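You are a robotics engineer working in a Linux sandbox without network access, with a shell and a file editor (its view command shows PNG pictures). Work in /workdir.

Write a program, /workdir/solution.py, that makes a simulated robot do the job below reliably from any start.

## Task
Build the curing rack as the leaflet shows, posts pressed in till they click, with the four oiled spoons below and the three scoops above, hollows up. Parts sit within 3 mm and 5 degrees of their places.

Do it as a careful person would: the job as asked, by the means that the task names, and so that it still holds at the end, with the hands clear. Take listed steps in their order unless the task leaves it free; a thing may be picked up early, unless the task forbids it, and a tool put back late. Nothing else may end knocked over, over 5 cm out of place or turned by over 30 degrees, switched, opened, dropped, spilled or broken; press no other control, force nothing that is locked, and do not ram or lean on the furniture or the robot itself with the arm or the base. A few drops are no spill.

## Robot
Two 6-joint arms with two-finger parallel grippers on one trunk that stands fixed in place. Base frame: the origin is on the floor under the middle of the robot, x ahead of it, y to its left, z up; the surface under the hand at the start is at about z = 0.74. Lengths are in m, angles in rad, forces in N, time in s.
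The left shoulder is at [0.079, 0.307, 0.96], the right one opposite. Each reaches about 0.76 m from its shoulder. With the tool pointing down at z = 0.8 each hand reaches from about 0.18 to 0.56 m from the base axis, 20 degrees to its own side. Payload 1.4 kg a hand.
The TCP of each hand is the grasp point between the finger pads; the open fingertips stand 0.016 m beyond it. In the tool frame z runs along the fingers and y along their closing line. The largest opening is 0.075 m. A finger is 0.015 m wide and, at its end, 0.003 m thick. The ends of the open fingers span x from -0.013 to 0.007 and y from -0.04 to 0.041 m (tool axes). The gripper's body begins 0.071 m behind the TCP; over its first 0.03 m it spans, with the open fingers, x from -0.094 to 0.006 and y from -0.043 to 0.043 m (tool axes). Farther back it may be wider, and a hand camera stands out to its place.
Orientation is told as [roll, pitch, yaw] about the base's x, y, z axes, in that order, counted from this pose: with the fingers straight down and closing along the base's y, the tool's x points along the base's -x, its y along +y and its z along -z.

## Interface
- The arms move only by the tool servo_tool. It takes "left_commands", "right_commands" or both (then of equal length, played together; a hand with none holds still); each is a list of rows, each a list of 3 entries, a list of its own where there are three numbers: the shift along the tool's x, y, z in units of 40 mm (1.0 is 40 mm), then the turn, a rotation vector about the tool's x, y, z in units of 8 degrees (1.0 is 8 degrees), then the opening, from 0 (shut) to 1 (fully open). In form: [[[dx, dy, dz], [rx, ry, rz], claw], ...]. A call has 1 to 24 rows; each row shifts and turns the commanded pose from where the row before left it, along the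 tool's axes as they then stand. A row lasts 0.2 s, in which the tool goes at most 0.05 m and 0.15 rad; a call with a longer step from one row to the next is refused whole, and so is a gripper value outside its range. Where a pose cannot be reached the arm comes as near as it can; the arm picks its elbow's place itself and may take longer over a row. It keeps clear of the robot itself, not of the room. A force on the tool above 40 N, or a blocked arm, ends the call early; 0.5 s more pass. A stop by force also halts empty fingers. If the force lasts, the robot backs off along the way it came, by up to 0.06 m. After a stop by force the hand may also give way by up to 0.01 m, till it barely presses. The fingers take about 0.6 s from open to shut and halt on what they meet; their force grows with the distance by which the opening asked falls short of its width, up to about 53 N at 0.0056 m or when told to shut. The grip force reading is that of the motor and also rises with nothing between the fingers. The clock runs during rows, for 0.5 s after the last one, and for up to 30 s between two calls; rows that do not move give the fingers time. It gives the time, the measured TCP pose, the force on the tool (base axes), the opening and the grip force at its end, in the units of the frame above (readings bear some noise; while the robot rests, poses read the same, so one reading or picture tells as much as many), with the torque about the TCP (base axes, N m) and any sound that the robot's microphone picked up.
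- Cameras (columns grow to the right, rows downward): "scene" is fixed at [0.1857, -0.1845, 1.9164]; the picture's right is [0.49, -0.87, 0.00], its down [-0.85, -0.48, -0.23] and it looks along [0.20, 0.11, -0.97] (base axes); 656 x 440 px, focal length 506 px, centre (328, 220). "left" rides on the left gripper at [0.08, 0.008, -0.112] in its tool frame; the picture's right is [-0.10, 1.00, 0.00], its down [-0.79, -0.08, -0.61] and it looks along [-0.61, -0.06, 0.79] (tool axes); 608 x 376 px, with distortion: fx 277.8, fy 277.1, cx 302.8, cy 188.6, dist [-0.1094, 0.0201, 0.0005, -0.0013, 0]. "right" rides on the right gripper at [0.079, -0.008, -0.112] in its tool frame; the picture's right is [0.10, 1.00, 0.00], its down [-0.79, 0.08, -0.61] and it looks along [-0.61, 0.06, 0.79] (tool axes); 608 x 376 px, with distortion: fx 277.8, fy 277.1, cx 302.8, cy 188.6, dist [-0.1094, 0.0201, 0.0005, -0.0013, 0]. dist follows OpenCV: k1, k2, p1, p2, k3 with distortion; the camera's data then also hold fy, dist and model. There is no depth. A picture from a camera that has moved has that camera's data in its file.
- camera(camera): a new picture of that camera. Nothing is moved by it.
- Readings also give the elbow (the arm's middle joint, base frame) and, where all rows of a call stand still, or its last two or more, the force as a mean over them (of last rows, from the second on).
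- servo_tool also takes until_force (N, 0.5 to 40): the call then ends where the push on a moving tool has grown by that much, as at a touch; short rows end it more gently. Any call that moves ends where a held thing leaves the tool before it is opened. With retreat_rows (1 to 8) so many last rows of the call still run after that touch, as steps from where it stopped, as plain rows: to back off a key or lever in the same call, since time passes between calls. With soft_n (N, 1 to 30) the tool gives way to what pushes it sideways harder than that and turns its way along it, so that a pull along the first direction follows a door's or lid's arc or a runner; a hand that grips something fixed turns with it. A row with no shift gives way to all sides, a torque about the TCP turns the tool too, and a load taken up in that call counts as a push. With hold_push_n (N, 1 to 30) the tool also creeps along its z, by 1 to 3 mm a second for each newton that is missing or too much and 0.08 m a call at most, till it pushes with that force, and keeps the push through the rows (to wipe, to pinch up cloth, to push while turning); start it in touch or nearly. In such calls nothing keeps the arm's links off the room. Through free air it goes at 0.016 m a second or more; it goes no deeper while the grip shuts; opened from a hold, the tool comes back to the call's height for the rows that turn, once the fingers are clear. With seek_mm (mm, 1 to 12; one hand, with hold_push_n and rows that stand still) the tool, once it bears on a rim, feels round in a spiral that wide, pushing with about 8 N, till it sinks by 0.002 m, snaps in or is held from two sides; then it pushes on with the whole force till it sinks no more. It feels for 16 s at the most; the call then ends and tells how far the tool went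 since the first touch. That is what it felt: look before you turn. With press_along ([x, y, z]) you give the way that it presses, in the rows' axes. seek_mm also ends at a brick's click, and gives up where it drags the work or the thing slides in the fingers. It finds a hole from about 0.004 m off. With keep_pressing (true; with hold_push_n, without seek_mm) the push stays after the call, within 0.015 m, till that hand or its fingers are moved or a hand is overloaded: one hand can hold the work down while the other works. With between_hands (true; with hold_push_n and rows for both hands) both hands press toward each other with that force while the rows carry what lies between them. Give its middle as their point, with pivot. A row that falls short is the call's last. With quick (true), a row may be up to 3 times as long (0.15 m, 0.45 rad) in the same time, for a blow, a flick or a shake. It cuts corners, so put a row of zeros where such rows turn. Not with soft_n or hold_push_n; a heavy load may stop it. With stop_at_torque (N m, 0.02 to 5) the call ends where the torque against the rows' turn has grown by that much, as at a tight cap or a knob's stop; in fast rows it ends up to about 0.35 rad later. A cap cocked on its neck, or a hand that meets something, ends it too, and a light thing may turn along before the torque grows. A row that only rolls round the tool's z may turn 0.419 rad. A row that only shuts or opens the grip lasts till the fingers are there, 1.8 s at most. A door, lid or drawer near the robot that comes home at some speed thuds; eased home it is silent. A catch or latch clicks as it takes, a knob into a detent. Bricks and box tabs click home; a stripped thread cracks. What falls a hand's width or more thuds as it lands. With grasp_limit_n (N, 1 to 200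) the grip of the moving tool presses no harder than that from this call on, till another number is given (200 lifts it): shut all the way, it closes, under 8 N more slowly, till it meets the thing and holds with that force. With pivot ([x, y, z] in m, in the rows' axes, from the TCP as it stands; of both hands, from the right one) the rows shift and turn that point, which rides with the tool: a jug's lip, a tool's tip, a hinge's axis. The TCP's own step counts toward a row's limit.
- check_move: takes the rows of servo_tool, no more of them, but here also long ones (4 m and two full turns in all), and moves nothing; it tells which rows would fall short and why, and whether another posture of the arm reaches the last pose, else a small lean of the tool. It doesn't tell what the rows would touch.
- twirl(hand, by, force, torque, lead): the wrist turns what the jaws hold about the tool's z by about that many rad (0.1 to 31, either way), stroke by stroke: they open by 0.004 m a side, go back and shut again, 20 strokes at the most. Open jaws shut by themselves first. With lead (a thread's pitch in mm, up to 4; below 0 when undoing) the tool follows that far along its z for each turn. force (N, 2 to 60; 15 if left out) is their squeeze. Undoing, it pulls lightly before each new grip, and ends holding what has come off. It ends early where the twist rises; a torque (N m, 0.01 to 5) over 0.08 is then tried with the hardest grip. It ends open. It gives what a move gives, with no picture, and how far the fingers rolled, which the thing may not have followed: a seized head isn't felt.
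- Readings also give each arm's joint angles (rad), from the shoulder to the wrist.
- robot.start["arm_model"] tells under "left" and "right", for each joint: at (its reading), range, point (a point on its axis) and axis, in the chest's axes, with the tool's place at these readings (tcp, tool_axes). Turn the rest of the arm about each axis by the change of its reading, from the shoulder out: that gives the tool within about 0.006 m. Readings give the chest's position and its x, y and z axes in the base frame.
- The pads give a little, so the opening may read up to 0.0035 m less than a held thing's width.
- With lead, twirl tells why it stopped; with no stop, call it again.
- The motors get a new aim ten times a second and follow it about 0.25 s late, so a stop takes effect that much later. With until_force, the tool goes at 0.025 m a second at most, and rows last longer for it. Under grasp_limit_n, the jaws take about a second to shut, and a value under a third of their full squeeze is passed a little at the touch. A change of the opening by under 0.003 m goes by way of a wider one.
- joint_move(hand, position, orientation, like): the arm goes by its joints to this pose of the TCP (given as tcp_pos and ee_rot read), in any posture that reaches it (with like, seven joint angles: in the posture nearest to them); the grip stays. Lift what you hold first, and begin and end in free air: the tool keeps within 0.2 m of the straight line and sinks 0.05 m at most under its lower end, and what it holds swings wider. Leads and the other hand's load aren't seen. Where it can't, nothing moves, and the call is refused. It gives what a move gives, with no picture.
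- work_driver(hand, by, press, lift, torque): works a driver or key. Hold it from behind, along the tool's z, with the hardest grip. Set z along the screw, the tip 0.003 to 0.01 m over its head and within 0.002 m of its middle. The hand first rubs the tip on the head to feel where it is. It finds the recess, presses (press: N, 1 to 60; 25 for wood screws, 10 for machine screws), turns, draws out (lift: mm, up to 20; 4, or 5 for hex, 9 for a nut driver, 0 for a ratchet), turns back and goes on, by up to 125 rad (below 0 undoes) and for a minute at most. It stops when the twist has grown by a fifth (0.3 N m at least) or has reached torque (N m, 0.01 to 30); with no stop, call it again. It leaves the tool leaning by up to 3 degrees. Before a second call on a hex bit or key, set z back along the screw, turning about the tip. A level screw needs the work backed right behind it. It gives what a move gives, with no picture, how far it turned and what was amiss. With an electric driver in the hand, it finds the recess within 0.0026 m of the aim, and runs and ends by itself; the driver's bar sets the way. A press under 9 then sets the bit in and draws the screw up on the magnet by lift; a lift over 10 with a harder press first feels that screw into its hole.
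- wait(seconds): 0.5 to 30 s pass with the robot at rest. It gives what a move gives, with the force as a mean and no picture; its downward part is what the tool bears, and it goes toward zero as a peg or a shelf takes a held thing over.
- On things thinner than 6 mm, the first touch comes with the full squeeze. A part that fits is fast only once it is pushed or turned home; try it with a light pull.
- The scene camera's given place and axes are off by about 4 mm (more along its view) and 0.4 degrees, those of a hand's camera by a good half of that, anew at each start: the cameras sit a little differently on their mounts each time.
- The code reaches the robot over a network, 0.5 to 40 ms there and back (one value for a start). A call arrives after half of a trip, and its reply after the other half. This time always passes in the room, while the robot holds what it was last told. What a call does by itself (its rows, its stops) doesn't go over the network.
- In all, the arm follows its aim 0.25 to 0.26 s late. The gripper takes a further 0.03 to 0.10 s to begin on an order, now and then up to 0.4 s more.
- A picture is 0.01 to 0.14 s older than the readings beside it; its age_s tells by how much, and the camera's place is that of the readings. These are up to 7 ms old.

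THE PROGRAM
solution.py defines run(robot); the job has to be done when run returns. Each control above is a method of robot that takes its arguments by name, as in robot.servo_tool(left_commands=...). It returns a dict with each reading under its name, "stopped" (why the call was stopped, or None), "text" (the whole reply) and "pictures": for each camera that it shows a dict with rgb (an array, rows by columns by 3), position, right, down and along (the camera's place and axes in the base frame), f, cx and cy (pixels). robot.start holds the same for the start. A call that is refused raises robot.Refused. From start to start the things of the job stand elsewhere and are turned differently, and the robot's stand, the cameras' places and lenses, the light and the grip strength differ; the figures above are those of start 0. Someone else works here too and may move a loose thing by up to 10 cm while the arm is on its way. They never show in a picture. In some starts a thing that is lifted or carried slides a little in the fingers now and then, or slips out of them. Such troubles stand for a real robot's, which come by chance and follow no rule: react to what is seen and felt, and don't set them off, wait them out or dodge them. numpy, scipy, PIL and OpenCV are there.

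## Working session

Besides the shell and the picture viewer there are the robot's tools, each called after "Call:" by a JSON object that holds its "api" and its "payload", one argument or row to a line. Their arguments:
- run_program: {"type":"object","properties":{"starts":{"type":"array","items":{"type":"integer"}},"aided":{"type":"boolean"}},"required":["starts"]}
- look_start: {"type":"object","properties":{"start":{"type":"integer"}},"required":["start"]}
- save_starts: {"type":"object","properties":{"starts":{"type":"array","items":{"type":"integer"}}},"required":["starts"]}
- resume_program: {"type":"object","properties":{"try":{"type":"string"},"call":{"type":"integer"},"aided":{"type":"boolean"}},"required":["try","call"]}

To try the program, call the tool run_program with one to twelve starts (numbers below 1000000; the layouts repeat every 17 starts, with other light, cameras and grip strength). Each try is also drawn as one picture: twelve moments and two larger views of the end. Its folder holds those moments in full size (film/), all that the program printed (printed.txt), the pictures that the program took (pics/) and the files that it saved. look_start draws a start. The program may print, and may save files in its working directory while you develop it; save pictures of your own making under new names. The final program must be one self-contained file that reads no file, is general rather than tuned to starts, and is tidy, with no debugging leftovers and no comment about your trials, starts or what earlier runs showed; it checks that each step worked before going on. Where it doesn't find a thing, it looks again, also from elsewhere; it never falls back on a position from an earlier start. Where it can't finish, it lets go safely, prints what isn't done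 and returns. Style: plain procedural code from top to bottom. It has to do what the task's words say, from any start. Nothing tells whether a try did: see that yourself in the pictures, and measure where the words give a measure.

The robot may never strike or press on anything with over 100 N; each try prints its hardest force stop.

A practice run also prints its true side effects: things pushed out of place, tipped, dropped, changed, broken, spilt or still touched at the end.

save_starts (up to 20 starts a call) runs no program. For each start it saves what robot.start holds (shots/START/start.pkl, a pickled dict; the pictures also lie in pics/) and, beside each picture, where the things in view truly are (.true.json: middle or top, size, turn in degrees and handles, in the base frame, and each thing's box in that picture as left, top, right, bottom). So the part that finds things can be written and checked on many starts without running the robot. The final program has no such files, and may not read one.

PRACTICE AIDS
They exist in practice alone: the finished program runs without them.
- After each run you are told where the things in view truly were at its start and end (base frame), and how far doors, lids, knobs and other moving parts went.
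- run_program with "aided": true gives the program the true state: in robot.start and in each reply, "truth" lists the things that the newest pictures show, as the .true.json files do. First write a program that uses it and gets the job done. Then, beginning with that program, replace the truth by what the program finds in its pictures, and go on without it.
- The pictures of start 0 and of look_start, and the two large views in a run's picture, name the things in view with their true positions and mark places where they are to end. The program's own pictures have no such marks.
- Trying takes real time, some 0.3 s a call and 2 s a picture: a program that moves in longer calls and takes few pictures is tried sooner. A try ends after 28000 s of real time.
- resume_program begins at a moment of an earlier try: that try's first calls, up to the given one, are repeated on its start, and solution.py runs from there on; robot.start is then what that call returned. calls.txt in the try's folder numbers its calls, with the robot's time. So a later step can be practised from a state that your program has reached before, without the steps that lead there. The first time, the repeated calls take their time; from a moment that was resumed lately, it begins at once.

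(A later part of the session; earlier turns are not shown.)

```bash
cd /workdir && cat src/50_find*
```

```text
# ---------------------------------------------------------------- finding things

CELL = 2.5
MAP_CORNER = np.array([130.0, -800.0])
MAP_SHAPE = (288, 680)
FIELD_CELL = np.array([5.0, 5.0, 10.0])
NOTHING = 255
COMBS = ("spoon bowl comb", "spoon handle comb", "scoop bowl comb", "scoop handle comb")
STOCK = {"post": 4, "spacer": 4, "spoon": 4, "scoop": 3, "holder": 1, "spoon rest": 1, "scoop rest": 1,
         **dict.fromkeys(COMBS, 1)}
SEARCH_SIGMA = np.array([5, 5, 0.15, 0.1 * DEG, 0.1 * DEG, 3 * DEG])
ASKEW_SIGMA = np.array([5, 5, 5, 14 * DEG, 6 * DEG, 4 * DEG])
BEDDED_SIGMA = np.array([0.4, 0.4, 0.4, 0.4 * DEG, 0.4 * DEG, 0.3 * DEG])


def map_points(height, stride=1):
    x, y = np.meshgrid(*[np.arange(0, n, stride) * CELL for n in MAP_SHAPE], indexing="ij")
    return np.stack([x + MAP_CORNER[0], y + MAP_CORNER[1], np.full(x.shape, float(height))], -1)


def owners(state, view, things):
    """For each pixel, whether one of the things should show there or close by."""
    camera = world_pose(recall(state, view))
    width, height = view["size"] // 4
    pixels = np.stack(grid(np.arange(height), np.arange(width))[::-1], -1) * 4 + 1.5
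    lens = np.array([[view["f"], 0, view["cx"]], [0, view["fy"], view["cy"]], [0, 0, 1]])
    rays = cv2.undistortPoints(pixels[:, None], lens, np.array(view["dist"], float))[:, 0]
    rays = unit(np.c_[rays, np.ones(len(rays))]) @ camera[:3, :3].T
    hit = cast([(t, world_pose(t)) for t in things], camera[:3, 3], rays)[1] >= 0
    hit = cv2.dilate(hit.reshape(height, width).astype(np.uint8), np.ones((3, 3)))
    return cv2.resize(hit, tuple(view["size"]), interpolation=cv2.INTER_NEAREST) > 0


def labels_of(state, view):
    """The material that each pixel looks like; NOTHING where the hand itself shows."""
    if "labels" not in view:
        colour = log_colour(view["rgb"])
        best = np.full(colour.shape[:2], 14, np.float32)
        labels = np.full(colour.shape[:2], UNSEEN, np.uint8)
        for material, face, label in ((TABLE, 0, TABLE), (OAK, 0, OAK), (BEECH, 0, BEECH), (PALE, 0, PALE),
                                      (HOLLOW, 0, HOLLOW), (DARK, 0, DARK), (DARK, 1, DARK),
                                      (BEECH, 1, HOLE), (PAPER, 0, PAPER), (STEEL, 1, STEEL)):
            expected = log_colour(np.minimum(plain_colour(LOOKS[material, face] + view["table"]), 255))
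            misfit = np.square((colour - expected.astype(np.float32)) / LOOKS[material, 2].astype(np.float32))
            misfit = misfit[..., 0] * (0.4 if material == TABLE else 1) + misfit[..., 1] + misfit[..., 2]
            labels[misfit < best] = label
            best = np.minimum(best, misfit)
        tool = state["tools"][view["hand"]]
        labels[owners(state, view, [t for t in state["things"] if t["parent"] is tool])] = NOTHING
        view["labels"] = labels
    return view["labels"]


def look_up(state, view, image, points):
    """An image's values where points show in a view, and how well it sees them."""
    camera = world_pose(recall(state, view))
    pixels = project(view, apply(inverse(camera), points).astype(np.float32))
    values = cv2.remap(image, pixels[..., 0], pixels[..., 1], cv2.INTER_NEAREST, borderValue=NOTHING)
    drop = camera[2, 3] - points[..., 2]
    return values, (values != NOTHING) * (np.maximum(drop, 0) / length(points - camera[:3, 3])) ** 6


def top_view(state, views, height, materials):
    """Seen from above: the share of each map cell at a height that shows the materials."""
    points = map_points(height)
    found, seen = np.zeros((2,) + MAP_SHAPE, np.float32)
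    for view in views:
        labels, weight = look_up(state, view, labels_of(state, view), points)
        found += weight * np.isin(labels, materials)
        seen += weight
    return found / (seen + 0.01), seen


def footprint(kind, pose, origin, size, cell=CELL):
    mask = np.zeros(size, np.uint8)
    for part in SHAPES[kind]["parts"]:
        corners = (apply(pose, part)[:, :2] - origin) / cell
        cv2.fillConvexPoly(mask, cv2.convexHull(np.round(corners[:, ::-1] * 16).astype(np.int32)), 1, shift=4)
    return mask


def candidates(share, kind, attitude, yaws, count, least):
    """The poses at which a thing's footprint best matches a top view, with their scores."""
    radius = length(apply(attitude, SHAPES[kind]["corners"])[:, :2]).max() + 12
    stride = 2 if radius > 110 else 1
    share, cell = cv2.blur(share, (2 * stride - 1,) * 2)[::stride, ::stride], CELL * stride
    half, margin = int(radius / cell) + 1, np.ones((8 // stride + 1,) * 2)
    best, best_yaw = np.zeros((2,) + share.shape, np.float32)
    for yaw in yaws:
        inside = footprint(kind, turn(2, yaw * DEG) @ attitude, -half * cell, (2 * half + 1,) * 2, cell)
        ring = cv2.dilate(inside, margin) - (cv2.dilate(inside, np.ones((3, 3))) if stride == 1 else inside)
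        kernel = inside / inside.sum() - ring / ring.sum()
        score = cv2.filter2D(share, -1, kernel.astype(np.float32), borderType=cv2.BORDER_CONSTANT)
        best_yaw[score > best] = yaw
        best = np.maximum(best, score)
    peaks = np.argwhere((best == cv2.dilate(best, margin)) & (best > least))
    found = [(best[i, j], shift(*MAP_CORNER + cell * np.array([i, j])) @ turn(2, best_yaw[i, j] * DEG))
             for i, j in peaks]
    return sorted(found, key=lambda f: -f[0])[:count]


def snapshot(state):
    movers = state["things"] + [tool["camera"] for tool in state["tools"].values()]
    return (state["covariance"].copy(), list(state["things"]), [(t, t["pose"]) for t in movers],
            [(tool, tool["errors"].copy(), tool["angles"], tool["opening"]) for tool in state["tools"].values()])


def restore(state, saved):
    state["covariance"], state["things"] = saved[0].copy(), list(saved[1])
    for thing, pose in saved[2]:
        thing["pose"] = pose
    for tool, errors, angles, opening in saved[3]:
        tool.update(errors=errors.copy(), angles=angles, droop=droop(angles), opening=opening)
        pose_tool(tool)


def best_views(state, views, kind, pose, count):
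    """The views that show a thing at pose best, the best one first."""
    points = apply(pose, SHAPES[kind]["points"][::max(1, len(SHAPES[kind]["points"]) // 60)])
    worth = []
    for view in views:
        weight = look_up(state, view, labels_of(state, view), points[None])[1]
        eye = world_pose(state["tools"][view["hand"]]["camera"])[:3, 3]
        worth.append((weight ** 0.3).mean() ** 2 / length(pose[:3, 3] - eye))
    return [views[i] for i in np.argsort(worth)[::-1][:count] if worth[i] > 0.15 * max(worth)]


def trial(state, views, kind, pose, sigma):
    """How well a thing near pose would explain the views (0 to 1), and its fitted pose."""
    saved = snapshot(state)
    thing = add_thing(state, kind, pose, sigma)
    shown, backed, votes = 0, 0, np.zeros(2)
    for repeat in range(2):
        for view in views:
            recall(state, view)
            fit = measure(state, thing, view, 110)
            if fit and fit["support"] > 0.25 and repeat == 0:
                accept(state, fit)
                ground(state, thing)
            if fit and repeat:
                shown, backed = shown + fit["shown"], backed + fit["shown"] * fit["support"]
                votes += presence(state, thing, view)
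        if thing["pose"] is pose:
            break
    pose = thing["pose"]
    restore(state, saved)
    return backed / (shown + 25) * min(1, (votes[0] + 1) / (votes.sum() + 1) / 0.9) ** 2, pose


def depth_in(kind, pose, points):
    """The distance of points from a thing's boxes, below zero inside them."""
    boxes = SHAPES[kind]["boxes"]
    local = apply(inverse(pose), points)[..., None, :]
    if kind in ("post", "spacer"):
        local[..., 0], local[..., 1] = length(local[..., :2]), 0
    beyond = np.maximum(boxes[:, 0] - local, local - boxes[:, 1])
    return (length(np.maximum(beyond, 0)) + np.minimum(beyond.max(-1), 0)).min(-1)


def taken(state, kind, pose):
    """Whether a thing at pose would lie within one that is known already."""
    points = apply(pose, SHAPES[kind]["inside"])
    for thing in state["things"]:
        alike = SHAPES[thing["kind"]]["material"] == SHAPES[kind]["material"]
        if thing["kind"] != "leaflet" and (depth_in(thing["kind"], world_pose(thing), points) < 9 * alike).mean() > 0.5:
            return True
    return False


def lowest_point(kind, pose):
    corners = apply(pose, SHAPES[kind]["corners"])
    return corners[corners[:, 2].argmin()]


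def touch(state, thing, point, height):
    """Takes into account that a point of a thing is at a height."""
    information = np.diag([0, 0, 4.0, 0, 0, 0])
    fuse(state, jacobian(state, thing, shift(*point)), information, information[2] * (height - point[2]))


def ground(state, thing):
    """Takes into account that a thing cannot reach into the table."""
    point = lowest_point(thing["kind"], world_pose(thing))
    if point[2] < -0.5:
        touch(state, thing, point, 0)


def resting(kind, attitude, height=0.0):
    """The pose of a thing in an attitude with its middle over the origin, at a height."""
    corners = apply(attitude, SHAPES[kind]["corners"])
    low, high = corners.min(0), corners.max(0)
    return shift(*-(low + high)[:2] / 2, height - low[2]) @ attitude


def ways_to_lie(kind, tumbled):
    """For a kind: the materials that show, its footprint's attitude, its yaws, and what to try.

    Each try is a kind, a pose within the footprint's frame, and its spread along the table's axes.
    """
    level = np.eye(4)
    if kind in COMBS:
        rolls = (90, -90, 180) if tumbled else (0,)
        spread = SEARCH_SIGMA + tumbled * np.array([0, 0, 4, 3 * DEG, 3 * DEG, 0])
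        return (BEECH, PALE), level, range(0, 180, 3), [
            (comb, resting(comb, turn(0, roll * DEG)), spread) for comb in COMBS for roll in rolls]
    if kind in ("spoon", "scoop"):
        rolls = (90, -90, 180) if tumbled else (0, 45, -45)
        return (PALE, HOLLOW), level, range(0, 360, 6), [
            (kind, resting(kind, turn(0, roll * DEG), 3 if roll else 8), ASKEW_SIGMA) for roll in rolls]
    if kind == "post":
        lying = resting(kind, turn(1, 90 * DEG))
        return (BEECH,), lying, range(0, 180, 6), [(kind, shift(z=z) @ lying, ASKEW_SIGMA) for z in (0, 18)]
    if kind == "spacer":
        lying = [turn(2, yaw * DEG) @ resting(kind, turn(1, 90 * DEG)) for yaw in range(0, 180, 30)]
        spread = SEARCH_SIGMA + [0, 0, 0, 0, 0, 10 * DEG]
        poses = lying + [shift(z=18) @ p for p in lying + [level]] if tumbled else [level]
        return (DARK,), level, [0], [(kind, pose, spread) for pose in poses]
    return (DARK,), level, range(0, 180, 3), [(kind, level, SEARCH_SIGMA * [2, 1, 1, 1, 1, 1])]


def missing(state):
    """The kinds of the things that are not accounted for, one entry for each thing."""
    return [kind for kind, count in STOCK.items() for _ in range(count - len(things_of(state, kind)))]


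def search(state, views, outlines, tumbled=False):
    """Adds the missing things that the views show; those of the given outlines compete."""
    saved, wanted, results = snapshot(state), missing(state), []
    for kind in outlines:
        materials, attitude, yaws, tries = ways_to_lie(kind, tumbled)
        tries = [t for t in tries if t[0] in wanted]
        if not tries:
            continue
        height = 0.8 * apply(attitude, SHAPES[kind]["corners"])[:, 2].max() + 4
        share, _ = top_view(state, views, height, materials)
        share *= np.kron(state["table"] > 0, np.ones((2, 2), bool))
        for thing in state["things"]:
            if SHAPES[thing["kind"]]["material"] in materials:
                share *= 1 - footprint(thing["kind"], world_pose(thing), MAP_CORNER, MAP_SHAPE)
        count = sum(wanted.count(name) for name in {t[0] for t in tries}) + 4
        for score, place in candidates(share, kind, attitude, yaws, count, 0.2):
            chosen = best_views(state, views, kind, place @ attitude, 3)
            for name, pose, spread in tries:
                if not taken(state, name, place @ pose):
                    sigma = (abs(adjoint(inverse(pose))[3:, 3:]) @ spread.reshape(2, 3).T).T.ravel()
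                    results.append((name, sigma) + trial(state, chosen, name, place @ pose, sigma))
    restore(state, saved)
    found = []
    for name, sigma, support, pose in sorted(results, key=lambda r: -r[2]):
        real = support > 0.33 and lowest_point(name, pose)[2] > -4
        if real and name in missing(state) and not taken(state, name, pose):
            found.append(add_thing(state, name, pose, np.minimum(sigma, np.repeat([2, 5 * DEG], 3))))
    refine(state, views, found)
    return found


def refine(state, views, things):
    """Fits things to earlier views."""
    for view in views:
        recall(state, view)
        for thing in things:
            fit = measure(state, thing, view)
            if fit and fit["support"] > 0.45 and fit["shown"] > 40 and fit["surprise"] < 30:
                accept(state, fit)
                ground(state, thing)


def find_board(state, views, least_views):
    """Finds the board and calibrates the arms on it, beginning with the clearest view. Tells if it could."""
    saved, board = snapshot(state), state["board"]
    guesses = []
    for view in views:
        share, _ = top_view(state, [view], BOARD_TOP, (OAK,))
        guesses += [(score, pose, view) for score, pose in
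                    candidates(share, "board", np.eye(4), range(-140, -39, 5), 1, 0.2)]
    for _, pose, first in sorted(guesses, key=lambda g: -g[0])[:4]:
        restore(state, saved)
        set_pose(state, board, pose, None, np.array([25, 25, 0.05, 1e-4, 1e-4, 5 * DEG]))
        waiting, hands = [first] + [v for v in best_views(state, views, "board", pose, 9) if v is not first], []
        for least in (0.75, 0.65, 0.6):
            for view in list(waiting):
                recall(state, view)
                fit = measure(state, board, view)
                if fit and fit["support"] > least and fit["shown"] > (120 if view["hand"] in hands else 250):
                    accept(state, fit)
                    waiting = [v for v in waiting if v is not view]
                    hands.append(view["hand"])
        if len(hands) >= least_views:
            return True
    restore(state, saved)
    return False


def find_leaflet(state, views):
    """Finds the leaflet by its foot, which stands behind the board."""
    share, _ = top_view(state, views, 10, (PAPER,))
    across, ahead = grid(np.arange(-240, 241, 10), np.arange(-30, 41, 10))
    inside = (abs(across) < 210) & (ahead > 0)
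    weight = np.where(inside, 1 / inside.sum(), -1 / (~inside).sum())
    x, y, yaw = grid(np.arange(75, 330, 8), np.arange(-300, 301, 12), np.arange(-15, 16, 3))
    board = state["board"]["pose"]
    poses = shift(board[0, 3] + x, board[1, 3] + y) @ turn(2, (yaw - 90) * DEG)
    cells = (apply(poses, np.c_[across, ahead, 0 * ahead])[..., :2] - MAP_CORNER) / CELL
    scores = sample(share, cells[..., ::-1].astype(np.float32)) @ weight
    if scores.max() > 0.3:
        foot = poses[scores.argmax()]
        leaflet = add_thing(state, "leaflet", foot @ turn(0, 60 * DEG), np.zeros(6))
        loosen(state, leaflet, np.array([8, 6, 1, 2 * DEG, 0, 2 * DEG]), foot)
        for view in best_views(state, views, "leaflet", leaflet["pose"], 6) * 2:
            recall(state, view)
            fit = measure(state, leaflet, view)
            if fit and fit["support"] > 0.3:
                accept(state, fit)


def find_posts(state, views, holder):
    """Adds the posts that stand in the holder."""
    posts = [add_thing(state, "post", shift(x, 0, HOLDER_FLOOR), np.array([1, 1, 1, DEG, DEG, 1e-3]), holder)
             for x in (-75, -25, 25, 75)]
    for post in posts:
        supports = []
        for view in best_views(state, views, "post", world_pose(post), 5):
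            recall(state, view)
            fit = measure(state, post, view)
            if fit and fit["shown"] > 40:
                supports.append(fit["support"])
        if max(supports, default=0) < 0.5 or len(things_of(state, "post")) > STOCK["post"] and max(supports) < 0.6:
            remove_thing(state, post)


def obstacle_field(heights):
    """The distance of each cell from obstacles of the given heights and from the robot's stand."""
    heights = heights.copy()
    heights[:4, 60:260] = np.maximum(heights[:4, 60:260], 120)
    heights[:1, 88:112] = heights[:1, 208:232] = 290
    free = np.arange(0, 380, FIELD_CELL[2]) >= heights[..., None]
    return np.minimum(distance_transform_edt(free, FIELD_CELL) - 6, 100).astype(np.int8)


def map_table(state, views):
    """Maps how far each cell lies inside the table's edge."""
    share, seen = top_view(state, views, 0, (TABLE,))
    green = cv2.morphologyEx(((share > 0.7) & (seen > 0.02)).astype(np.uint8), cv2.MORPH_OPEN, np.ones((5, 5)))
    pieces = cv2.connectedComponents(green)[1]
    beside = cv2.dilate(footprint("board", state["board"]["pose"], MAP_CORNER, MAP_SHAPE), np.ones((41, 41)))
    joined = np.isin(pieces, pieces[(beside > 0) & (pieces > 0)]).astype(np.uint8)
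    table = cv2.fillConvexPoly(np.zeros(MAP_SHAPE, np.uint8), cv2.convexHull(cv2.findNonZero(joined)), 1)
    state["table"] = cv2.distanceTransform(table, cv2.DIST_L2, 3)[::2, ::2] * CELL


def map_obstacles(state, views):
    """Maps the height of whatever else stands on the table by carving out the free space."""
    levels = np.arange(5, 280, 15)
    points = np.vstack([map_points(z, 2) for z in levels])
    free = np.zeros(points.shape[:2], bool)
    for view in views:
        labels = labels_of(state, view)
        strange = (labels != TABLE) & ~owners(state, view, state["things"])
        strange = cv2.morphologyEx(strange.astype(np.uint8), cv2.MORPH_OPEN, np.ones((5, 5)))
        free |= look_up(state, view, np.where(labels == NOTHING, NOTHING, strange).astype(np.uint8), points)[0] == 0
    solid_so_far = np.cumprod(~free.reshape((len(levels),) + state["table"].shape), 0)
    heights = np.r_[0, levels + 15][solid_so_far.sum(0)] * (state["table"] > 12)
    heights = cv2.morphologyEx(heights.astype(np.float32), cv2.MORPH_OPEN, np.ones((2, 2)))
    state["heights"] = heights
    state["field"] = obstacle_field(heights)


def find_parts(state, views, tumbled=False):
    """Adds whatever the views show of the missing things."""
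    for outlines in (COMBS[:1], ["spoon", "scoop"], ["holder", "spoon rest", "scoop rest"], ["spacer"], ["post"]):
        if tumbled and outlines[0] == "holder" or not tumbled and outlines[0] == "post":
            continue
        for thing in search(state, views, outlines, tumbled):
            if thing["kind"] == "holder":
                find_posts(state, views, thing)


def take_stock(state, views):
    """Finds what the views show of the board, the leaflet, the rests and the parts. Tells if the board is there."""
    for view in views[::3]:
        recall(state, view)
        for finger in state["tools"][view["hand"]]["fingers"]:
            fit = measure(state, finger, view)
            if fit and fit["support"] > 0.45:
                accept(state, fit)
    if not find_board(state, views, 3):
        return False
    for view in views:
        view.pop("labels", None)
    map_table(state, views)
    find_leaflet(state, views)
    for _ in range(2):
        find_parts(state, views)
    refine(state, views, [t for t in state["things"] if t["slot"] is not None and t["kind"] != "leaflet"])
    return True
```

```bash
cd /workdir && cat src/55_plan* src/60_move*
```

```text
# ---------------------------------------------------------------- planning
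#
# Arms and what they carry are covered with balls (x, y, z, radius), other things with boxes.

def finger_balls():
    levels = np.array(FINGER)[::-1]
    balls = []
    for z in (14.1, 9, 4, -2, -9, -17, -26, -36, -47, -58):
        front, back, inner, outer = [np.interp(z, levels[:, 0], column) for column in levels[:, 1:].T]
        radius = (outer - inner) / 2
        count = int((back - front - 2 * radius) / max(7, 1.4 * radius)) + 2
        balls += [(x, inner + radius, z, radius) for x in np.linspace(front + radius, back - radius, count)]
    return np.array(balls)


def thing_balls(kind):
    shape = SHAPES[kind]
    cells = np.unique((shape["points"] // 9).astype(int), axis=0, return_index=True)[1]
    return np.c_[shape["points"][cells], np.ones(len(cells))]


FINGER_BALLS = finger_balls()
BODY_BALLS = np.array([(x, y, z, 15) for x in (-82, -57, -31, -6) for y in (-31, -10, 10, 31) for z in (-74, -92)]
                      + [(-44, 0, -115, 35), (-44, 0, -145, 37), (-44, 0, -170, 42), (85, 0, -119, 25),
                         (60, 0, -128, 16), (35, 0, -132, 16), (10, 0, -132, 16)], float)
FOREARM_BALLS = np.array([(-60, 0, z, 42) for z in (65, 125, 185, 245)], float)
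LOAD_BALLS = {kind: thing_balls(kind) for kind in STOCK}
AMPLE = 30.0
REGRIP_COST = 12


def room(state, points, radii, ignore):
    """How far balls keep from things and obstacles, and how far they keep above table and board."""
    flat, radii = points.reshape(-1, 3), np.broadcast_to(radii, points.shape[:-1]).ravel()
    field = state["field"]
    cells = np.clip(((flat - np.r_[MAP_CORNER, 0]) / FIELD_CELL + 0.5).astype(int), 0, np.array(field.shape) - 1)
    gap, floor = field[tuple(cells.T)] - radii, flat[:, 2] - radii
    columns, reach = np.ascontiguousarray(flat.T), radii + AMPLE
    for thing in state["things"]:
        if any(thing is other or thing["parent"] is other for other in ignore):
            continue
        pose, boxes = world_pose(thing), SHAPES[thing["kind"]]["boxes"]
        corners = apply(pose, block(boxes[:, 0].min(0), boxes[:, 1].max(0)))
        near = np.flatnonzero(columns[2] - reach < corners[:, 2].max())
        for axis in (1, 0):
            values = columns[axis, near]
            near = near[(values + reach[near] > corners[:, axis].min()) & (values - reach[near] < corners[:, axis].max())]
        if thing["kind"] == "board":
            over = depth_in("board", pose, flat[near] * [1, 1, 0] + [0, 0, 9]) < radii[near] + 3
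            floor[near] -= BOARD_TOP * over
        elif len(near):
            gap[near] = np.minimum(gap[near], depth_in(thing["kind"], pose, flat[near]) - radii[near])
    return np.minimum(gap, AMPLE).reshape(points.shape[:-1]).min(-1), floor.reshape(points.shape[:-1]).min(-1)


def clearance(state, tool, angles, opening, ignore=(), load=None):
    """The room that an arm has in each of the postures (true angles), with its load if one is given."""
    frames = joint_frames(true_base(tool), angles)
    finger = FINGER_BALLS + [0, opening / 2, 0, 0]
    groups = [(frames[6], np.vstack([finger, finger * [1, -1, 1, 1], BODY_BALLS])), (frames[2], FOREARM_BALLS)]
    if load is not None:
        groups.append((frames[6] @ load["pose"], LOAD_BALLS[load["kind"]]))
    points = np.concatenate([apply(frame, balls[:, :3]) for frame, balls in groups], -2)
    return room(state, points, np.concatenate([balls[:, 3] for _, balls in groups]), (tool,) + tuple(ignore))


def reach_for(tool, poses):
    """True joint angles for tool poses, and their slack; the elbow's counts less as the arm straightens."""
    angles, slack = joint_angles(true_base(tool), poses)
    readings = angles - tool["errors"][:6]
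    inside = np.minimum((readings - JOINT_LOW) * [1, 1, 0.4, 1, 1, 1], JOINT_HIGH - readings).min(-1)
    return angles, np.where(slack < -0.03, slack, inside)


def strain(tool, poses, rise):
    """The cost of standing at tool poses and of rising from there; infinite where out of reach."""
    angles, slack = reach_for(tool, poses)
    slack = np.minimum(slack, reach_for(tool, shift(z=rise) @ poses)[1] + 0.02)
    cost = 60 * np.maximum(0.25 - slack, 0) ** 2 + 4 * (1 + poses[..., 2, 2]) + 0.1 * angles[..., 5] ** 2
    return angles, np.where(slack > 0.05, cost, np.inf)


def rate(state, tool, poses, rise, opening, ignore=(), sunk=0.0):
    """The cost of tool poses with their strain and the room that they leave."""
    angles, cost = strain(tool, poses, rise)
    flat = cost.reshape(-1)
    usable = np.flatnonzero(flat < np.inf)
    for i in range(0, len(usable), 400):
        chunk = usable[i:i + 400]
        gap, floor = clearance(state, tool, angles.reshape(-1, 6)[chunk], opening, ignore)
        flat[chunk] += np.where((gap > 1.2) & (floor > 0.3 - sunk), 0.2 * np.maximum(7 - gap, 0) ** 2, np.inf)
    return flat.reshape(cost.shape)


def closing_width(kind, pose, nearest):
    """The opening at which the fingers meet a thing, of their length from tool z = nearest on."""
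    levels = np.array(FINGER)[::-1]
    x, y, z = apply(inverse(pose), SHAPES[kind]["points"]).T
    front, back, inner = [np.interp(z, levels[:, 0], column) for column in levels[:, 1:4].T]
    between = (x > front) & (x < back) & (z > nearest) & (z < levels[-1, 0])
    return 2 * (abs(y) - inner)[between].max(initial=0)


def grip_table(kind):
    """The ways to hold a kind of thing: tool poses in its axes, with costs, widths and symmetries."""
    tilts, yaws, spins = (-25, -12, 0, 10, 20, 30, 38, 45), (0,), (0, 180)
    if kind == "post":
        tilts, spins = (-10, 0, 10, 20, 30, 40, 50, 65, 80, 95), range(0, 360, 15)
        pinches = [(0, z, None, cost) for z, cost in ((45, 2), (62, 0.5), (76, 0), (88, 0.5))]
    elif kind == "spacer":
        pinches, spins = [(0, 14, 3, 0), (0, 18, 10, 1.5)], range(0, 360, 15)
    elif kind in COMBS:
        pinches = [(x, 9, 2, (x / 35) ** 2) for x in range(-100, 101, 20)]
    else:
        places, middle = {"spoon": ((-72, -56, -40, -25, -12, -1, 5, 11), 5), "scoop": ((-45, -35, -26, -18, -11), -10)}[kind]
        pinches = [(x, 6, tip, cost + ((x - middle) / 28) ** 2) for x in places for tip, cost in ((-3, 0), (1.3, 1))]
        yaws, spins = (0, 180), (0,)
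    grips = []
    for x, z, tip, cost in pinches:
        for yaw, tilt in zip(*grid(yaws, tilts)):
            depth = 10 if tip is None else (z - tip - 5 * abs(np.sin(tilt * DEG))) / np.cos(tilt * DEG)
            pose = aim(x, 0, z, yaw, tilt) @ shift(-1, 0, depth - FINGER[0][0])
            width = closing_width(kind, pose, 3)
            if closing_width(kind, pose, -60) < width + 1.5:
                grips.append((pose, shift(x, 0, z), cost, width))
    poses, centres, costs, widths = map(np.array, zip(*grips))
    return dict(poses=poses, centres=centres, costs=costs, widths=widths, spins=turn(2, np.array(spins) * DEG))


GRIPS = {kind: grip_table(kind) for kind in ("post", "spacer", "spoon", "scoop") + COMBS}
SQUARE = [(0, 0, 8, 0), (0, 0, 5, 2)]
SKEWED = {"comb": [(0, r, 8, 5 + (r / 6) ** 2) for r in (-18, -10, 10, 18)],
          "carved": [(0, r, 8, 4 + (r / 18) ** 2) for r in (-45, -30, -15, 15, 30, 45)]
          + [(y, 0, 8 + abs(y) / 3, 6 + (y / 14) ** 2) for y in (-42, -30, -17, 17, 30, 42)]}


def pick_choices(state, hand, thing, skewed):
    """For each way to hold a thing: the cost of picking it up, and the best approach to it.

    An approach may be skewed (yaw, roll, room beside the fingers, cost): the fingers turn the thing square.
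    """
    kind, pose = thing["kind"], world_pose(thing)
    grips, tool = GRIPS[kind], state["tools"][hand]
    family = "comb" if kind in COMBS else "carved" if SHAPES[kind]["material"] == PALE else None
    best, picks = np.full(len(grips["costs"]), np.inf), [None] * len(grips["costs"])
    for yaw, roll, spare, extra in SQUARE + skewed * SKEWED.get(family, []):
        opening = grips["widths"].max() + 2 * spare
        skew = grips["centres"] @ turn(2, yaw * DEG) @ turn(0, roll * DEG) @ inverse(grips["centres"])
        poses = pose @ grips["spins"] @ (skew @ grips["poses"])[:, None]
        poses = shift(z=abs(poses[..., 2, 1]) * opening / 2 * (roll != 0)) @ poses
        costs = rate(state, tool, poses, 60, opening) + (grips["costs"] + extra)[:, None]
        for i in np.flatnonzero(costs.min(1) < best):
            spin = costs[i].argmin()
            best[i] = costs[i, spin]
            picks[i] = dict(hand=hand, thing=thing, grip=inverse(pose) @ poses[i, spin], spin=grips["spins"][spin],
                            pinch=grips["centres"][i, :3, 3], opening=opening, width=grips["widths"][i],
                            skewed=bool(yaw or roll))
    return best, picks


def put_poses(kind, goal, grips):
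    """The tool poses, for each grip and each symmetry, that leave a thing at goal."""
    return goal[..., None, None, :, :] @ GRIPS[kind]["spins"] @ grips[:, None]


def put_costs(state, hand, thing, goal, grips, sunk=0.0):
    """For each grip and symmetry the cost of putting a thing at a goal."""
    kind, tool = thing["kind"], state["tools"][hand]
    poses = put_poses(kind, goal_pose(goal), grips)
    costs = rate(state, tool, poses, goal["entry"] + 15, GRIPS[kind]["widths"].max() + 7, (thing,), sunk)
    if goal.get("press"):
        frames = joint_frames(true_base(tool), reach_for(tool, poses)[0])
        for joint in (3, 4):
            arm = goal_pose(goal)[:3, 3] - frames[joint][..., :3, 3]
            costs = costs + (np.cross(frames[joint][..., :3, JOINT_AXES[joint]], arm)[..., 2] / 50) ** 2
    return costs


def goal_pose(goal):
    return goal["pose"] if goal["parent"] is None else world_pose(goal["parent"]) @ goal["pose"]


def free_spots(state, thing, goal):
    """Goals at which a thing can be left for a while."""
    kind, board = thing["kind"], state["board"]
    if kind == "post":
        spots = [dict(goal, pose=shift(u, v, POST_SEAT + POST_TRAVEL), press=False, final=False) for u, v in POST_SPOTS]
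        return [spot for spot in spots if occupant(state, spot, 15) is None]
    turns = {"spacer": [0], "spoon": range(0, 360, 30), "scoop": range(0, 360, 30)}.get(kind, range(0, 180, 15))
    x, y, yaw = grid(np.arange(230, 560, 25), np.arange(-400, 401, 30), turns)
    poses = shift(x, y) @ turn(2, yaw * DEG)
    points = apply(poses, block(SHAPES[kind]["low"], SHAPES[kind]["high"]))
    cells = np.clip(((points[..., :2] - MAP_CORNER) / FIELD_CELL[0]).astype(int), 0, np.array(state["table"].shape) - 1)
    poses = poses[(state["table"][cells[..., 0], cells[..., 1]] > 15).all(1)]
    for stride in (8, 1):
        balls = LOAD_BALLS[kind][::stride]
        gap, floor = room(state, apply(poses, balls[:, :3]), 14.0, (thing,) + tuple(state["tools"].values()))
        poses = poses[(gap > 0) & (floor > balls[:, 2].min() - 14.5)]
    spots = [dict(parent=None, pose=pose, entry=0) for pose in poses]
    if kind in COMBS and not any(t["parent"] is board for t in things_of(state, "spoon")):
        spots += [dict(parent=board, pose=shift(u, 0, BOARD_TOP), entry=25) for u in (-50, 0, 50)]
    return spots


def occupant(state, goal, within):
    """The thing of a goal's kind that stands about there, if any."""
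    for thing in things_of(state, goal["kind"]):
        if length(world_pose(thing)[:3, 3] - goal_pose(goal)[:3, 3]) < within:
            return thing
    return None


def plan_stopover(state, thing, goal, ways):
    """The best place to put a thing down so that a new grip reaches its goal.

    Ways are (hand, grips, their costs) for the first leg. Gives (cost, way, grip's index, spot).
    """
    kind, grips = thing["kind"], GRIPS[thing["kind"]]
    last = {hand: put_costs(state, hand, thing, goal, grips["poses"]).min(1) + grips["costs"] for hand in SIDE}
    spots = free_spots(state, thing, goal)
    spots = [spots[i] for i in state["random"].permutation(len(spots))[:500]]

    def shortlist(grip_poses, costs, count):
        chosen = np.argsort(costs)[:count]
        chosen = chosen[costs[chosen] < np.inf]
        return grip_poses[chosen], costs[chosen], chosen

    def rough(hand, grip_poses, costs):
        grip_poses, costs, _ = shortlist(grip_poses, costs, 60 // len(grips["spins"]) + 2)
        poses = put_poses(kind, np.array([goal_pose(spot) for spot in spots]), grip_poses)
        return (strain(state["tools"][hand], poses, 40)[1] + costs[:, None]).min((1, 2), initial=np.inf)

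    def fine(hand, spot, grip_poses, costs, sunk):
        grip_poses, costs, chosen = shortlist(grip_poses, costs, 60)
        if not len(chosen):
            return np.inf, None
        costs = costs + put_costs(state, hand, thing, spot, grip_poses, sunk).min(1)
        return costs.min(), chosen[costs.argmin()]

    if not spots:
        return np.inf, None, None, None
    if spots[0]["entry"] == 0:
        tips = apply(grips["poses"], FINGER_BALLS[:3, :3])[..., 2].min(1)
        last = {hand: np.where(tips > 1, costs, np.inf) for hand, costs in last.items()}
        ways = [(hand, poses, np.where((len(poses) == 1) | (apply(poses, FINGER_BALLS[:3, :3])[..., 2].min(1) > 1),
                                       costs, np.inf)) for hand, poses, costs in ways]
    guess = np.min([rough(*way) for way in ways], 0) + np.min([rough(h, grips["poses"], last[h]) for h in SIDE], 0)
    best = (np.inf, None, None, None)
    for count, i in enumerate(np.argsort(guess)[:40]):
        if guess[i] >= best[0] or count > 10 and best[0] < np.inf:
            break
        onward = min(fine(hand, spots[i], grips["poses"], last[hand], 0)[0] for hand in SIDE)
        for way in ways * int(onward < best[0]):
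            cost, index = fine(way[0], spots[i], way[1], way[2], 4 * (len(way[1]) == 1))
            if cost + onward < best[0]:
                best = (cost + onward, way, index, spots[i])
    return best


def plan_fetch(state, things, goals):
    """Chooses a thing for the first goal, with an eye on the later ones, and how to pick it up."""
    kind, grips = goals[0]["kind"], GRIPS[goals[0]["kind"]]
    puts = [{hand: put_costs(state, hand, things[0], goal, grips["poses"]).min(1) for hand in SIDE} for goal in goals]
    choices, direct = [], np.zeros((len(goals), len(things)))
    for j, thing in enumerate(things):
        for skewed in (False, True):
            picks = {hand: pick_choices(state, hand, thing, skewed) for hand in SIDE}
            easiest = min(picks[hand][0].min() for hand in SIDE)
            if easiest < 8:
                break
        choices.append(picks)
        direct[:, j] = [min(min((picks[hand][0] + put[hand]).min() for hand in SIDE), easiest + 25, 1e3) for put in puts]
    rows, columns = linear_sum_assignment(direct)
    for j in sorted(range(len(things)), key=lambda j: (j not in columns[rows == 0], direct[0, j])):
        picks = choices[j]
        cost, hand = min(((picks[hand][0] + puts[0][hand]).min(), hand) for hand in SIDE)
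        choice = picks[hand][1][(picks[hand][0] + puts[0][hand]).argmin()]
        if cost > REGRIP_COST + 4 and direct[0, j] < 1e3:
            detour, way, index, _ = plan_stopover(state, things[j], goals[0],
                                                  [(hand, grips["poses"], picks[hand][0]) for hand in SIDE])
            if detour + REGRIP_COST < cost:
                return dict(picks[way[0]][1][index], cost=detour, direct=False)
        if cost < np.inf:
            return dict(choice, cost=cost, direct=True)
    return None


def job_steps(board):
    """The leaflet's steps as lists of goals. Entry is the height over its place at which a part engages."""
    def goals(kind, poses, entry):
        return [dict(kind=kind, parent=board, pose=pose, entry=entry, press=kind == "post", final=True)
                for pose in poses]

    post_top, lengthwise = POST_SEAT + POST_LENGTH, turn(2, 90 * DEG)
    spots = sorted(POST_SPOTS, key=lambda spot: spot[0])
    return [goals("post", [shift(u, v, POST_SEAT) for u, v in spots], BOARD_TOP - POST_SEAT),
            goals("spoon bowl comb", [shift(0, 39, 18)], post_top - 18),
            goals("spoon handle comb", [shift(0, -39, 18)], post_top - 18),
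            goals("spoon", [shift(u, -17.5, 32) @ lengthwise for u in SPOON_SPOTS[::-1]], 9),
            goals("spacer", [shift(u, v, 40) for u, v in spots], post_top - 40),
            goals("scoop bowl comb", [shift(0, 39, 66)], post_top - 66),
            goals("scoop handle comb", [shift(0, -39, 66)], post_top - 66),
            goals("scoop", [shift(u, 9.5, 80) @ lengthwise for u in SCOOP_SPOTS[::-1]], 9)]


# ---------------------------------------------------------------- moving the arms

FRICTION_LAG = np.array([0.07, 0.1, 0.15, 0.32, 0.4, 0.42]) * DEG
LAG_PER_LOAD = np.array([0, 0.022, 0, 0.35, 0, 0]) * DEG
LEAST_TURN = np.array([0.04, 0.06, 0.06, 0.2, 0.2, 0.2]) * DEG
STIFFNESS = np.array([360, 360, 360, 10, 10, 10]) * 1000.0
SWEEP = np.array([500, 500, 400, 280, 200, 120])
STILL = [[0.0, 0.0, 0.0], [0.0, 0.0, 0.0]]
SAFE_GAP = 14.0
PARK = {hand: aim(260, 340 * side, 280, 10 * side, 10) for hand, side in SIDE.items()}


def call(state, hand, rows, **options):
    """Sends rows to one arm and takes the readings; stops at the first call that is cut short."""
    for i in range(0, len(rows), 24):
        reply = state["robot"].servo_tool(**{hand + "_commands": rows[i:i + 24]}, **options)
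        take_readings(state, reply)
        listen(state, reply)
        if reply["stopped"]:
            state["tools"][hand].update(command=read_pose(reply, hand), lead=np.zeros(6))
            break
    return reply


def drive(state, hand, postures, pace, free=True, **options):
    """Moves an arm through postures, at most pace mm a row, leading it against its friction.

    If it sets out from free air, whatever it lags beyond its friction counts as an error of the command.
    """
    tool = state["tools"][hand]
    commanded, _ = joint_angles(tool["base"], tool["command"])
    lag = FRICTION_LAG + LAG_PER_LOAD * abs(joint_loads(postures[-1]))
    if free:
        tool["lead"] = np.clip(commanded - tool["angles"], -1.4 * lag, 1.4 * lag)
        commanded = tool["angles"] + tool["lead"]
    path = [commanded]
    for posture in postures:
        angles = readings_for(tool, posture)
        change = angles - (path[-1] - tool["lead"])
        tool["lead"] += (lag * np.sign(change) - tool["lead"]) * np.minimum(1, abs(change) / LEAST_TURN) ** 2
        path += list(np.linspace(path[-1], angles + tool["lead"], int(abs(change).max() / 0.02) + 2)[1:])
    path = np.array(path)
    poses = joint_frames(tool["base"], path)[-1]
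    turns = Rotation.from_matrix((inverse(poses[:-1]) @ poses[1:])[:, :3, :3]).magnitude()
    effort = np.maximum(length(np.diff(poses[:, :3, 3], axis=0)) / pace, turns / min(0.135, pace / 200))
    effort = np.r_[0, np.cumsum(effort + 1e-9)]
    speeds = np.ones(int(effort[-1]) + 3)
    speeds[[1, -2, 0, -1]] = 0.7, 0.7, 0.3, 0.3
    marks = np.r_[0, np.cumsum(speeds)] / speeds.sum() * effort[-1]
    poses = joint_frames(tool["base"], np.stack([np.interp(marks, effort, joint) for joint in path.T], -1))[-1]
    steps = [twist_of(step) for step in inverse(poses[:-1]) @ poses[1:]]
    rows = [[list(s[:3] / 40), list(s[3:] / (8 * DEG)), tool["claw"]] for s in steps]
    tool["command"] = poses[-1]
    return call(state, hand, rows + [STILL + [tool["claw"]]], **options)


def set_claw(state, hand, opening, **options):
    tool = state["tools"][hand]
    tool["claw"] = float(np.clip(opening / 75, 0, 1))
    return call(state, hand, [STILL + [tool["claw"]]] * 2, **options)


def straight(tool, start, end):
    """The postures along a straight line between two tool poses, as far as it is within reach."""
    twist = twist_of(inverse(start) @ end)
    count = int(max(length(twist[:3]) / 7, length(twist[3:]) / 0.04)) + 1
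    angles, slack = reach_for(tool, np.array([start @ motion(twist * k / count) for k in range(count + 1)]))
    within = np.logical_and.accumulate(slack >= min(slack[0] - 0.002, 0.02))
    return angles[within]


def working_point(tool):
    """The point in the tool's axes whose place matters most: the foot of its load, if it has one."""
    return tool["held"]["pose"][:3, 3] if tool["held"] else np.zeros(3)


def spare_wrist(tool, angles, lean):
    """A posture with the same working point that needs fewer turns of the wrist, whose joints stick.

    The tool may end up turned by lean (degrees).
    """
    wanted, point = joint_frames(true_base(tool), angles)[-1], working_point(tool)[None]
    for joints in ([3, 4, 5], [3, 4], [3, 5], [4, 5], [3], [4], [5]):
        spared = angles.copy()
        spared[joints] = true_angles(tool)[joints]
        for _ in range(3):
            frames = joint_frames(true_base(tool), spared)
            here = apply(frames[-1], point)[0]
            spared[:3] += np.linalg.solve(levers(frames, here)[:3].T, apply(wanted, point)[0] - here)
        if length(twist_of(inverse(wanted) @ frames[-1]) / np.repeat([12, lean * DEG], 3)) < 1:
            return spared
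    return angles


def slide(state, hand, pose, pace=15.0, free=True, lean=0.8, **options):
    """Moves the tool along a straight line: from where it stands if that is free air, else from its aim."""
    tool = state["tools"][hand]
    postures = straight(tool, tool["pose"] if free else tool["aim"], pose)
    if free:
        change = spare_wrist(tool, postures[-1], lean) - postures[-1]
        postures = postures + np.linspace(0, 1, len(postures))[:, None] * change
    tool["aim"] = joint_frames(true_base(tool), postures[-1])[-1]
    reply = drive(state, hand, postures[min(1, len(postures) - 1):], pace, free, **options)
    if reply["stopped"]:
        tool["aim"] = tool["pose"]
    return reply


def miss(tool, pose):
    """How far the working point is from where it would be at a tool pose."""
    return (apply(tool["pose"], working_point(tool)[None]) - apply(pose, working_point(tool)[None]))[0]


def settle(state, hand, pose, within, lean=0.8):
    """Corrects the tool's place in small moves till its working point is close to where it should be."""
    tool = state["tools"][hand]
    for _ in range(4):
        turned = length(twist_of(inverse(pose) @ tool["pose"])[3:]) / DEG
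        if length(miss(tool, pose) * [1, 1, 0.6]) < within and turned < lean + 0.5:
            break
        slide(state, hand, pose, 5, lean=lean)


def swing(start, end):
    return np.linspace(start, end, int(abs(end - start) @ SWEEP / 22) + 2)


def margins(state, tool, postures):
    """The least room that the arm and its load have in each posture."""
    opening = tool["opening"] if tool["held"] else 75 * tool["claw"]
    return np.minimum(*clearance(state, tool, postures, opening, load=tool["held"]))


def ways_out(state, tool, pose):
    """Paths from a tool pose to open space: straight up, then lifting the shoulder."""
    column = straight(tool, pose, shift(z=180) @ pose)
    rooms = margins(state, tool, column)
    fine = np.logical_and.accumulate(rooms >= min(rooms[0] - 3, 6))
    ways = []
    for top in sorted({min(i, fine.sum() - 1) for i in (0, 4, 9, 16, 26)}):
        for lift in (0, 0.15, 0.35, 0.6):
            arc = swing(column[top], column[top] - [0, lift, 0, 0, 0, 0])[1:]
            gaps = margins(state, tool, arc)
            if gaps[-1] >= SAFE_GAP and gaps.min() >= min(rooms[top] - 0.5, SAFE_GAP):
                ways.append(np.vstack([column[:top + 1], arc]))
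    return ways


def plan_route(state, tool, pose):
    """Postures that take the arm and its load to a tool pose with room to spare, or None."""
    def span(*postures):
        return length(np.diff(np.vstack(postures), axis=0) * SWEEP).sum()

    def clear(start, end):
        return margins(state, tool, swing(start, end)).min() >= SAFE_GAP

    outs, ins = ways_out(state, tool, tool["pose"]), [way[::-1] for way in ways_out(state, tool, pose)]
    pairs = sorted(((out, back) for out in outs for back in ins), key=lambda pair: span(*pair))
    for out, back in pairs[:12] + pairs[12::max(1, len(pairs) // 40)]:
        if clear(out[-1], back[0]):
            return np.vstack([out, back])
    for _ in range(150 * bool(pairs)):
        out, back = pairs[state["random"].integers(len(pairs))]
        via = (out[-1] + back[0]) / 2 + state["random"].normal(0, 0.35, 6) - [0, 0.3, 0, 0, 0, 0]
        if reach_for(tool, joint_frames(true_base(tool), via)[-1])[1] > 0.1 and clear(out[-1], via) and clear(via, back[0]):
            return np.vstack([out, via, back])
    return None


def travel(state, hand, pose, opening=None):
    """Takes an arm to a tool pose, after parking the other one. Tells whether it got there."""
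    tool = state["tools"][hand]
    if pose is not PARK[hand] and length(state["tools"][OTHER[hand]]["pose"][:3, 3] - PARK[OTHER[hand]][:3, 3]) > 40:
        travel(state, OTHER[hand], PARK[OTHER[hand]])
    if opening is not None:
        tool["claw"] = min(opening / 75, 1)
    route = plan_route(state, tool, pose)
    if route is None:
        return False
    tight = np.flatnonzero(margins(state, tool, route) >= SAFE_GAP)[-1]
    reply = drive(state, hand, route[1:tight + 1], 28.0 if tool["held"] else 40.0)
    if not reply["stopped"]:
        reply = drive(state, hand, route[tight:], 15.0)
    tool["aim"] = tool["pose"]
    return not reply["stopped"] and length(tool["pose"][:3, 3] - pose[:3, 3]) < 12


def photograph(state, hand):
    reply = state["robot"].camera(camera=hand)
    listen(state, reply)
    return new_view(state, hand, reply["pictures"][hand])
```

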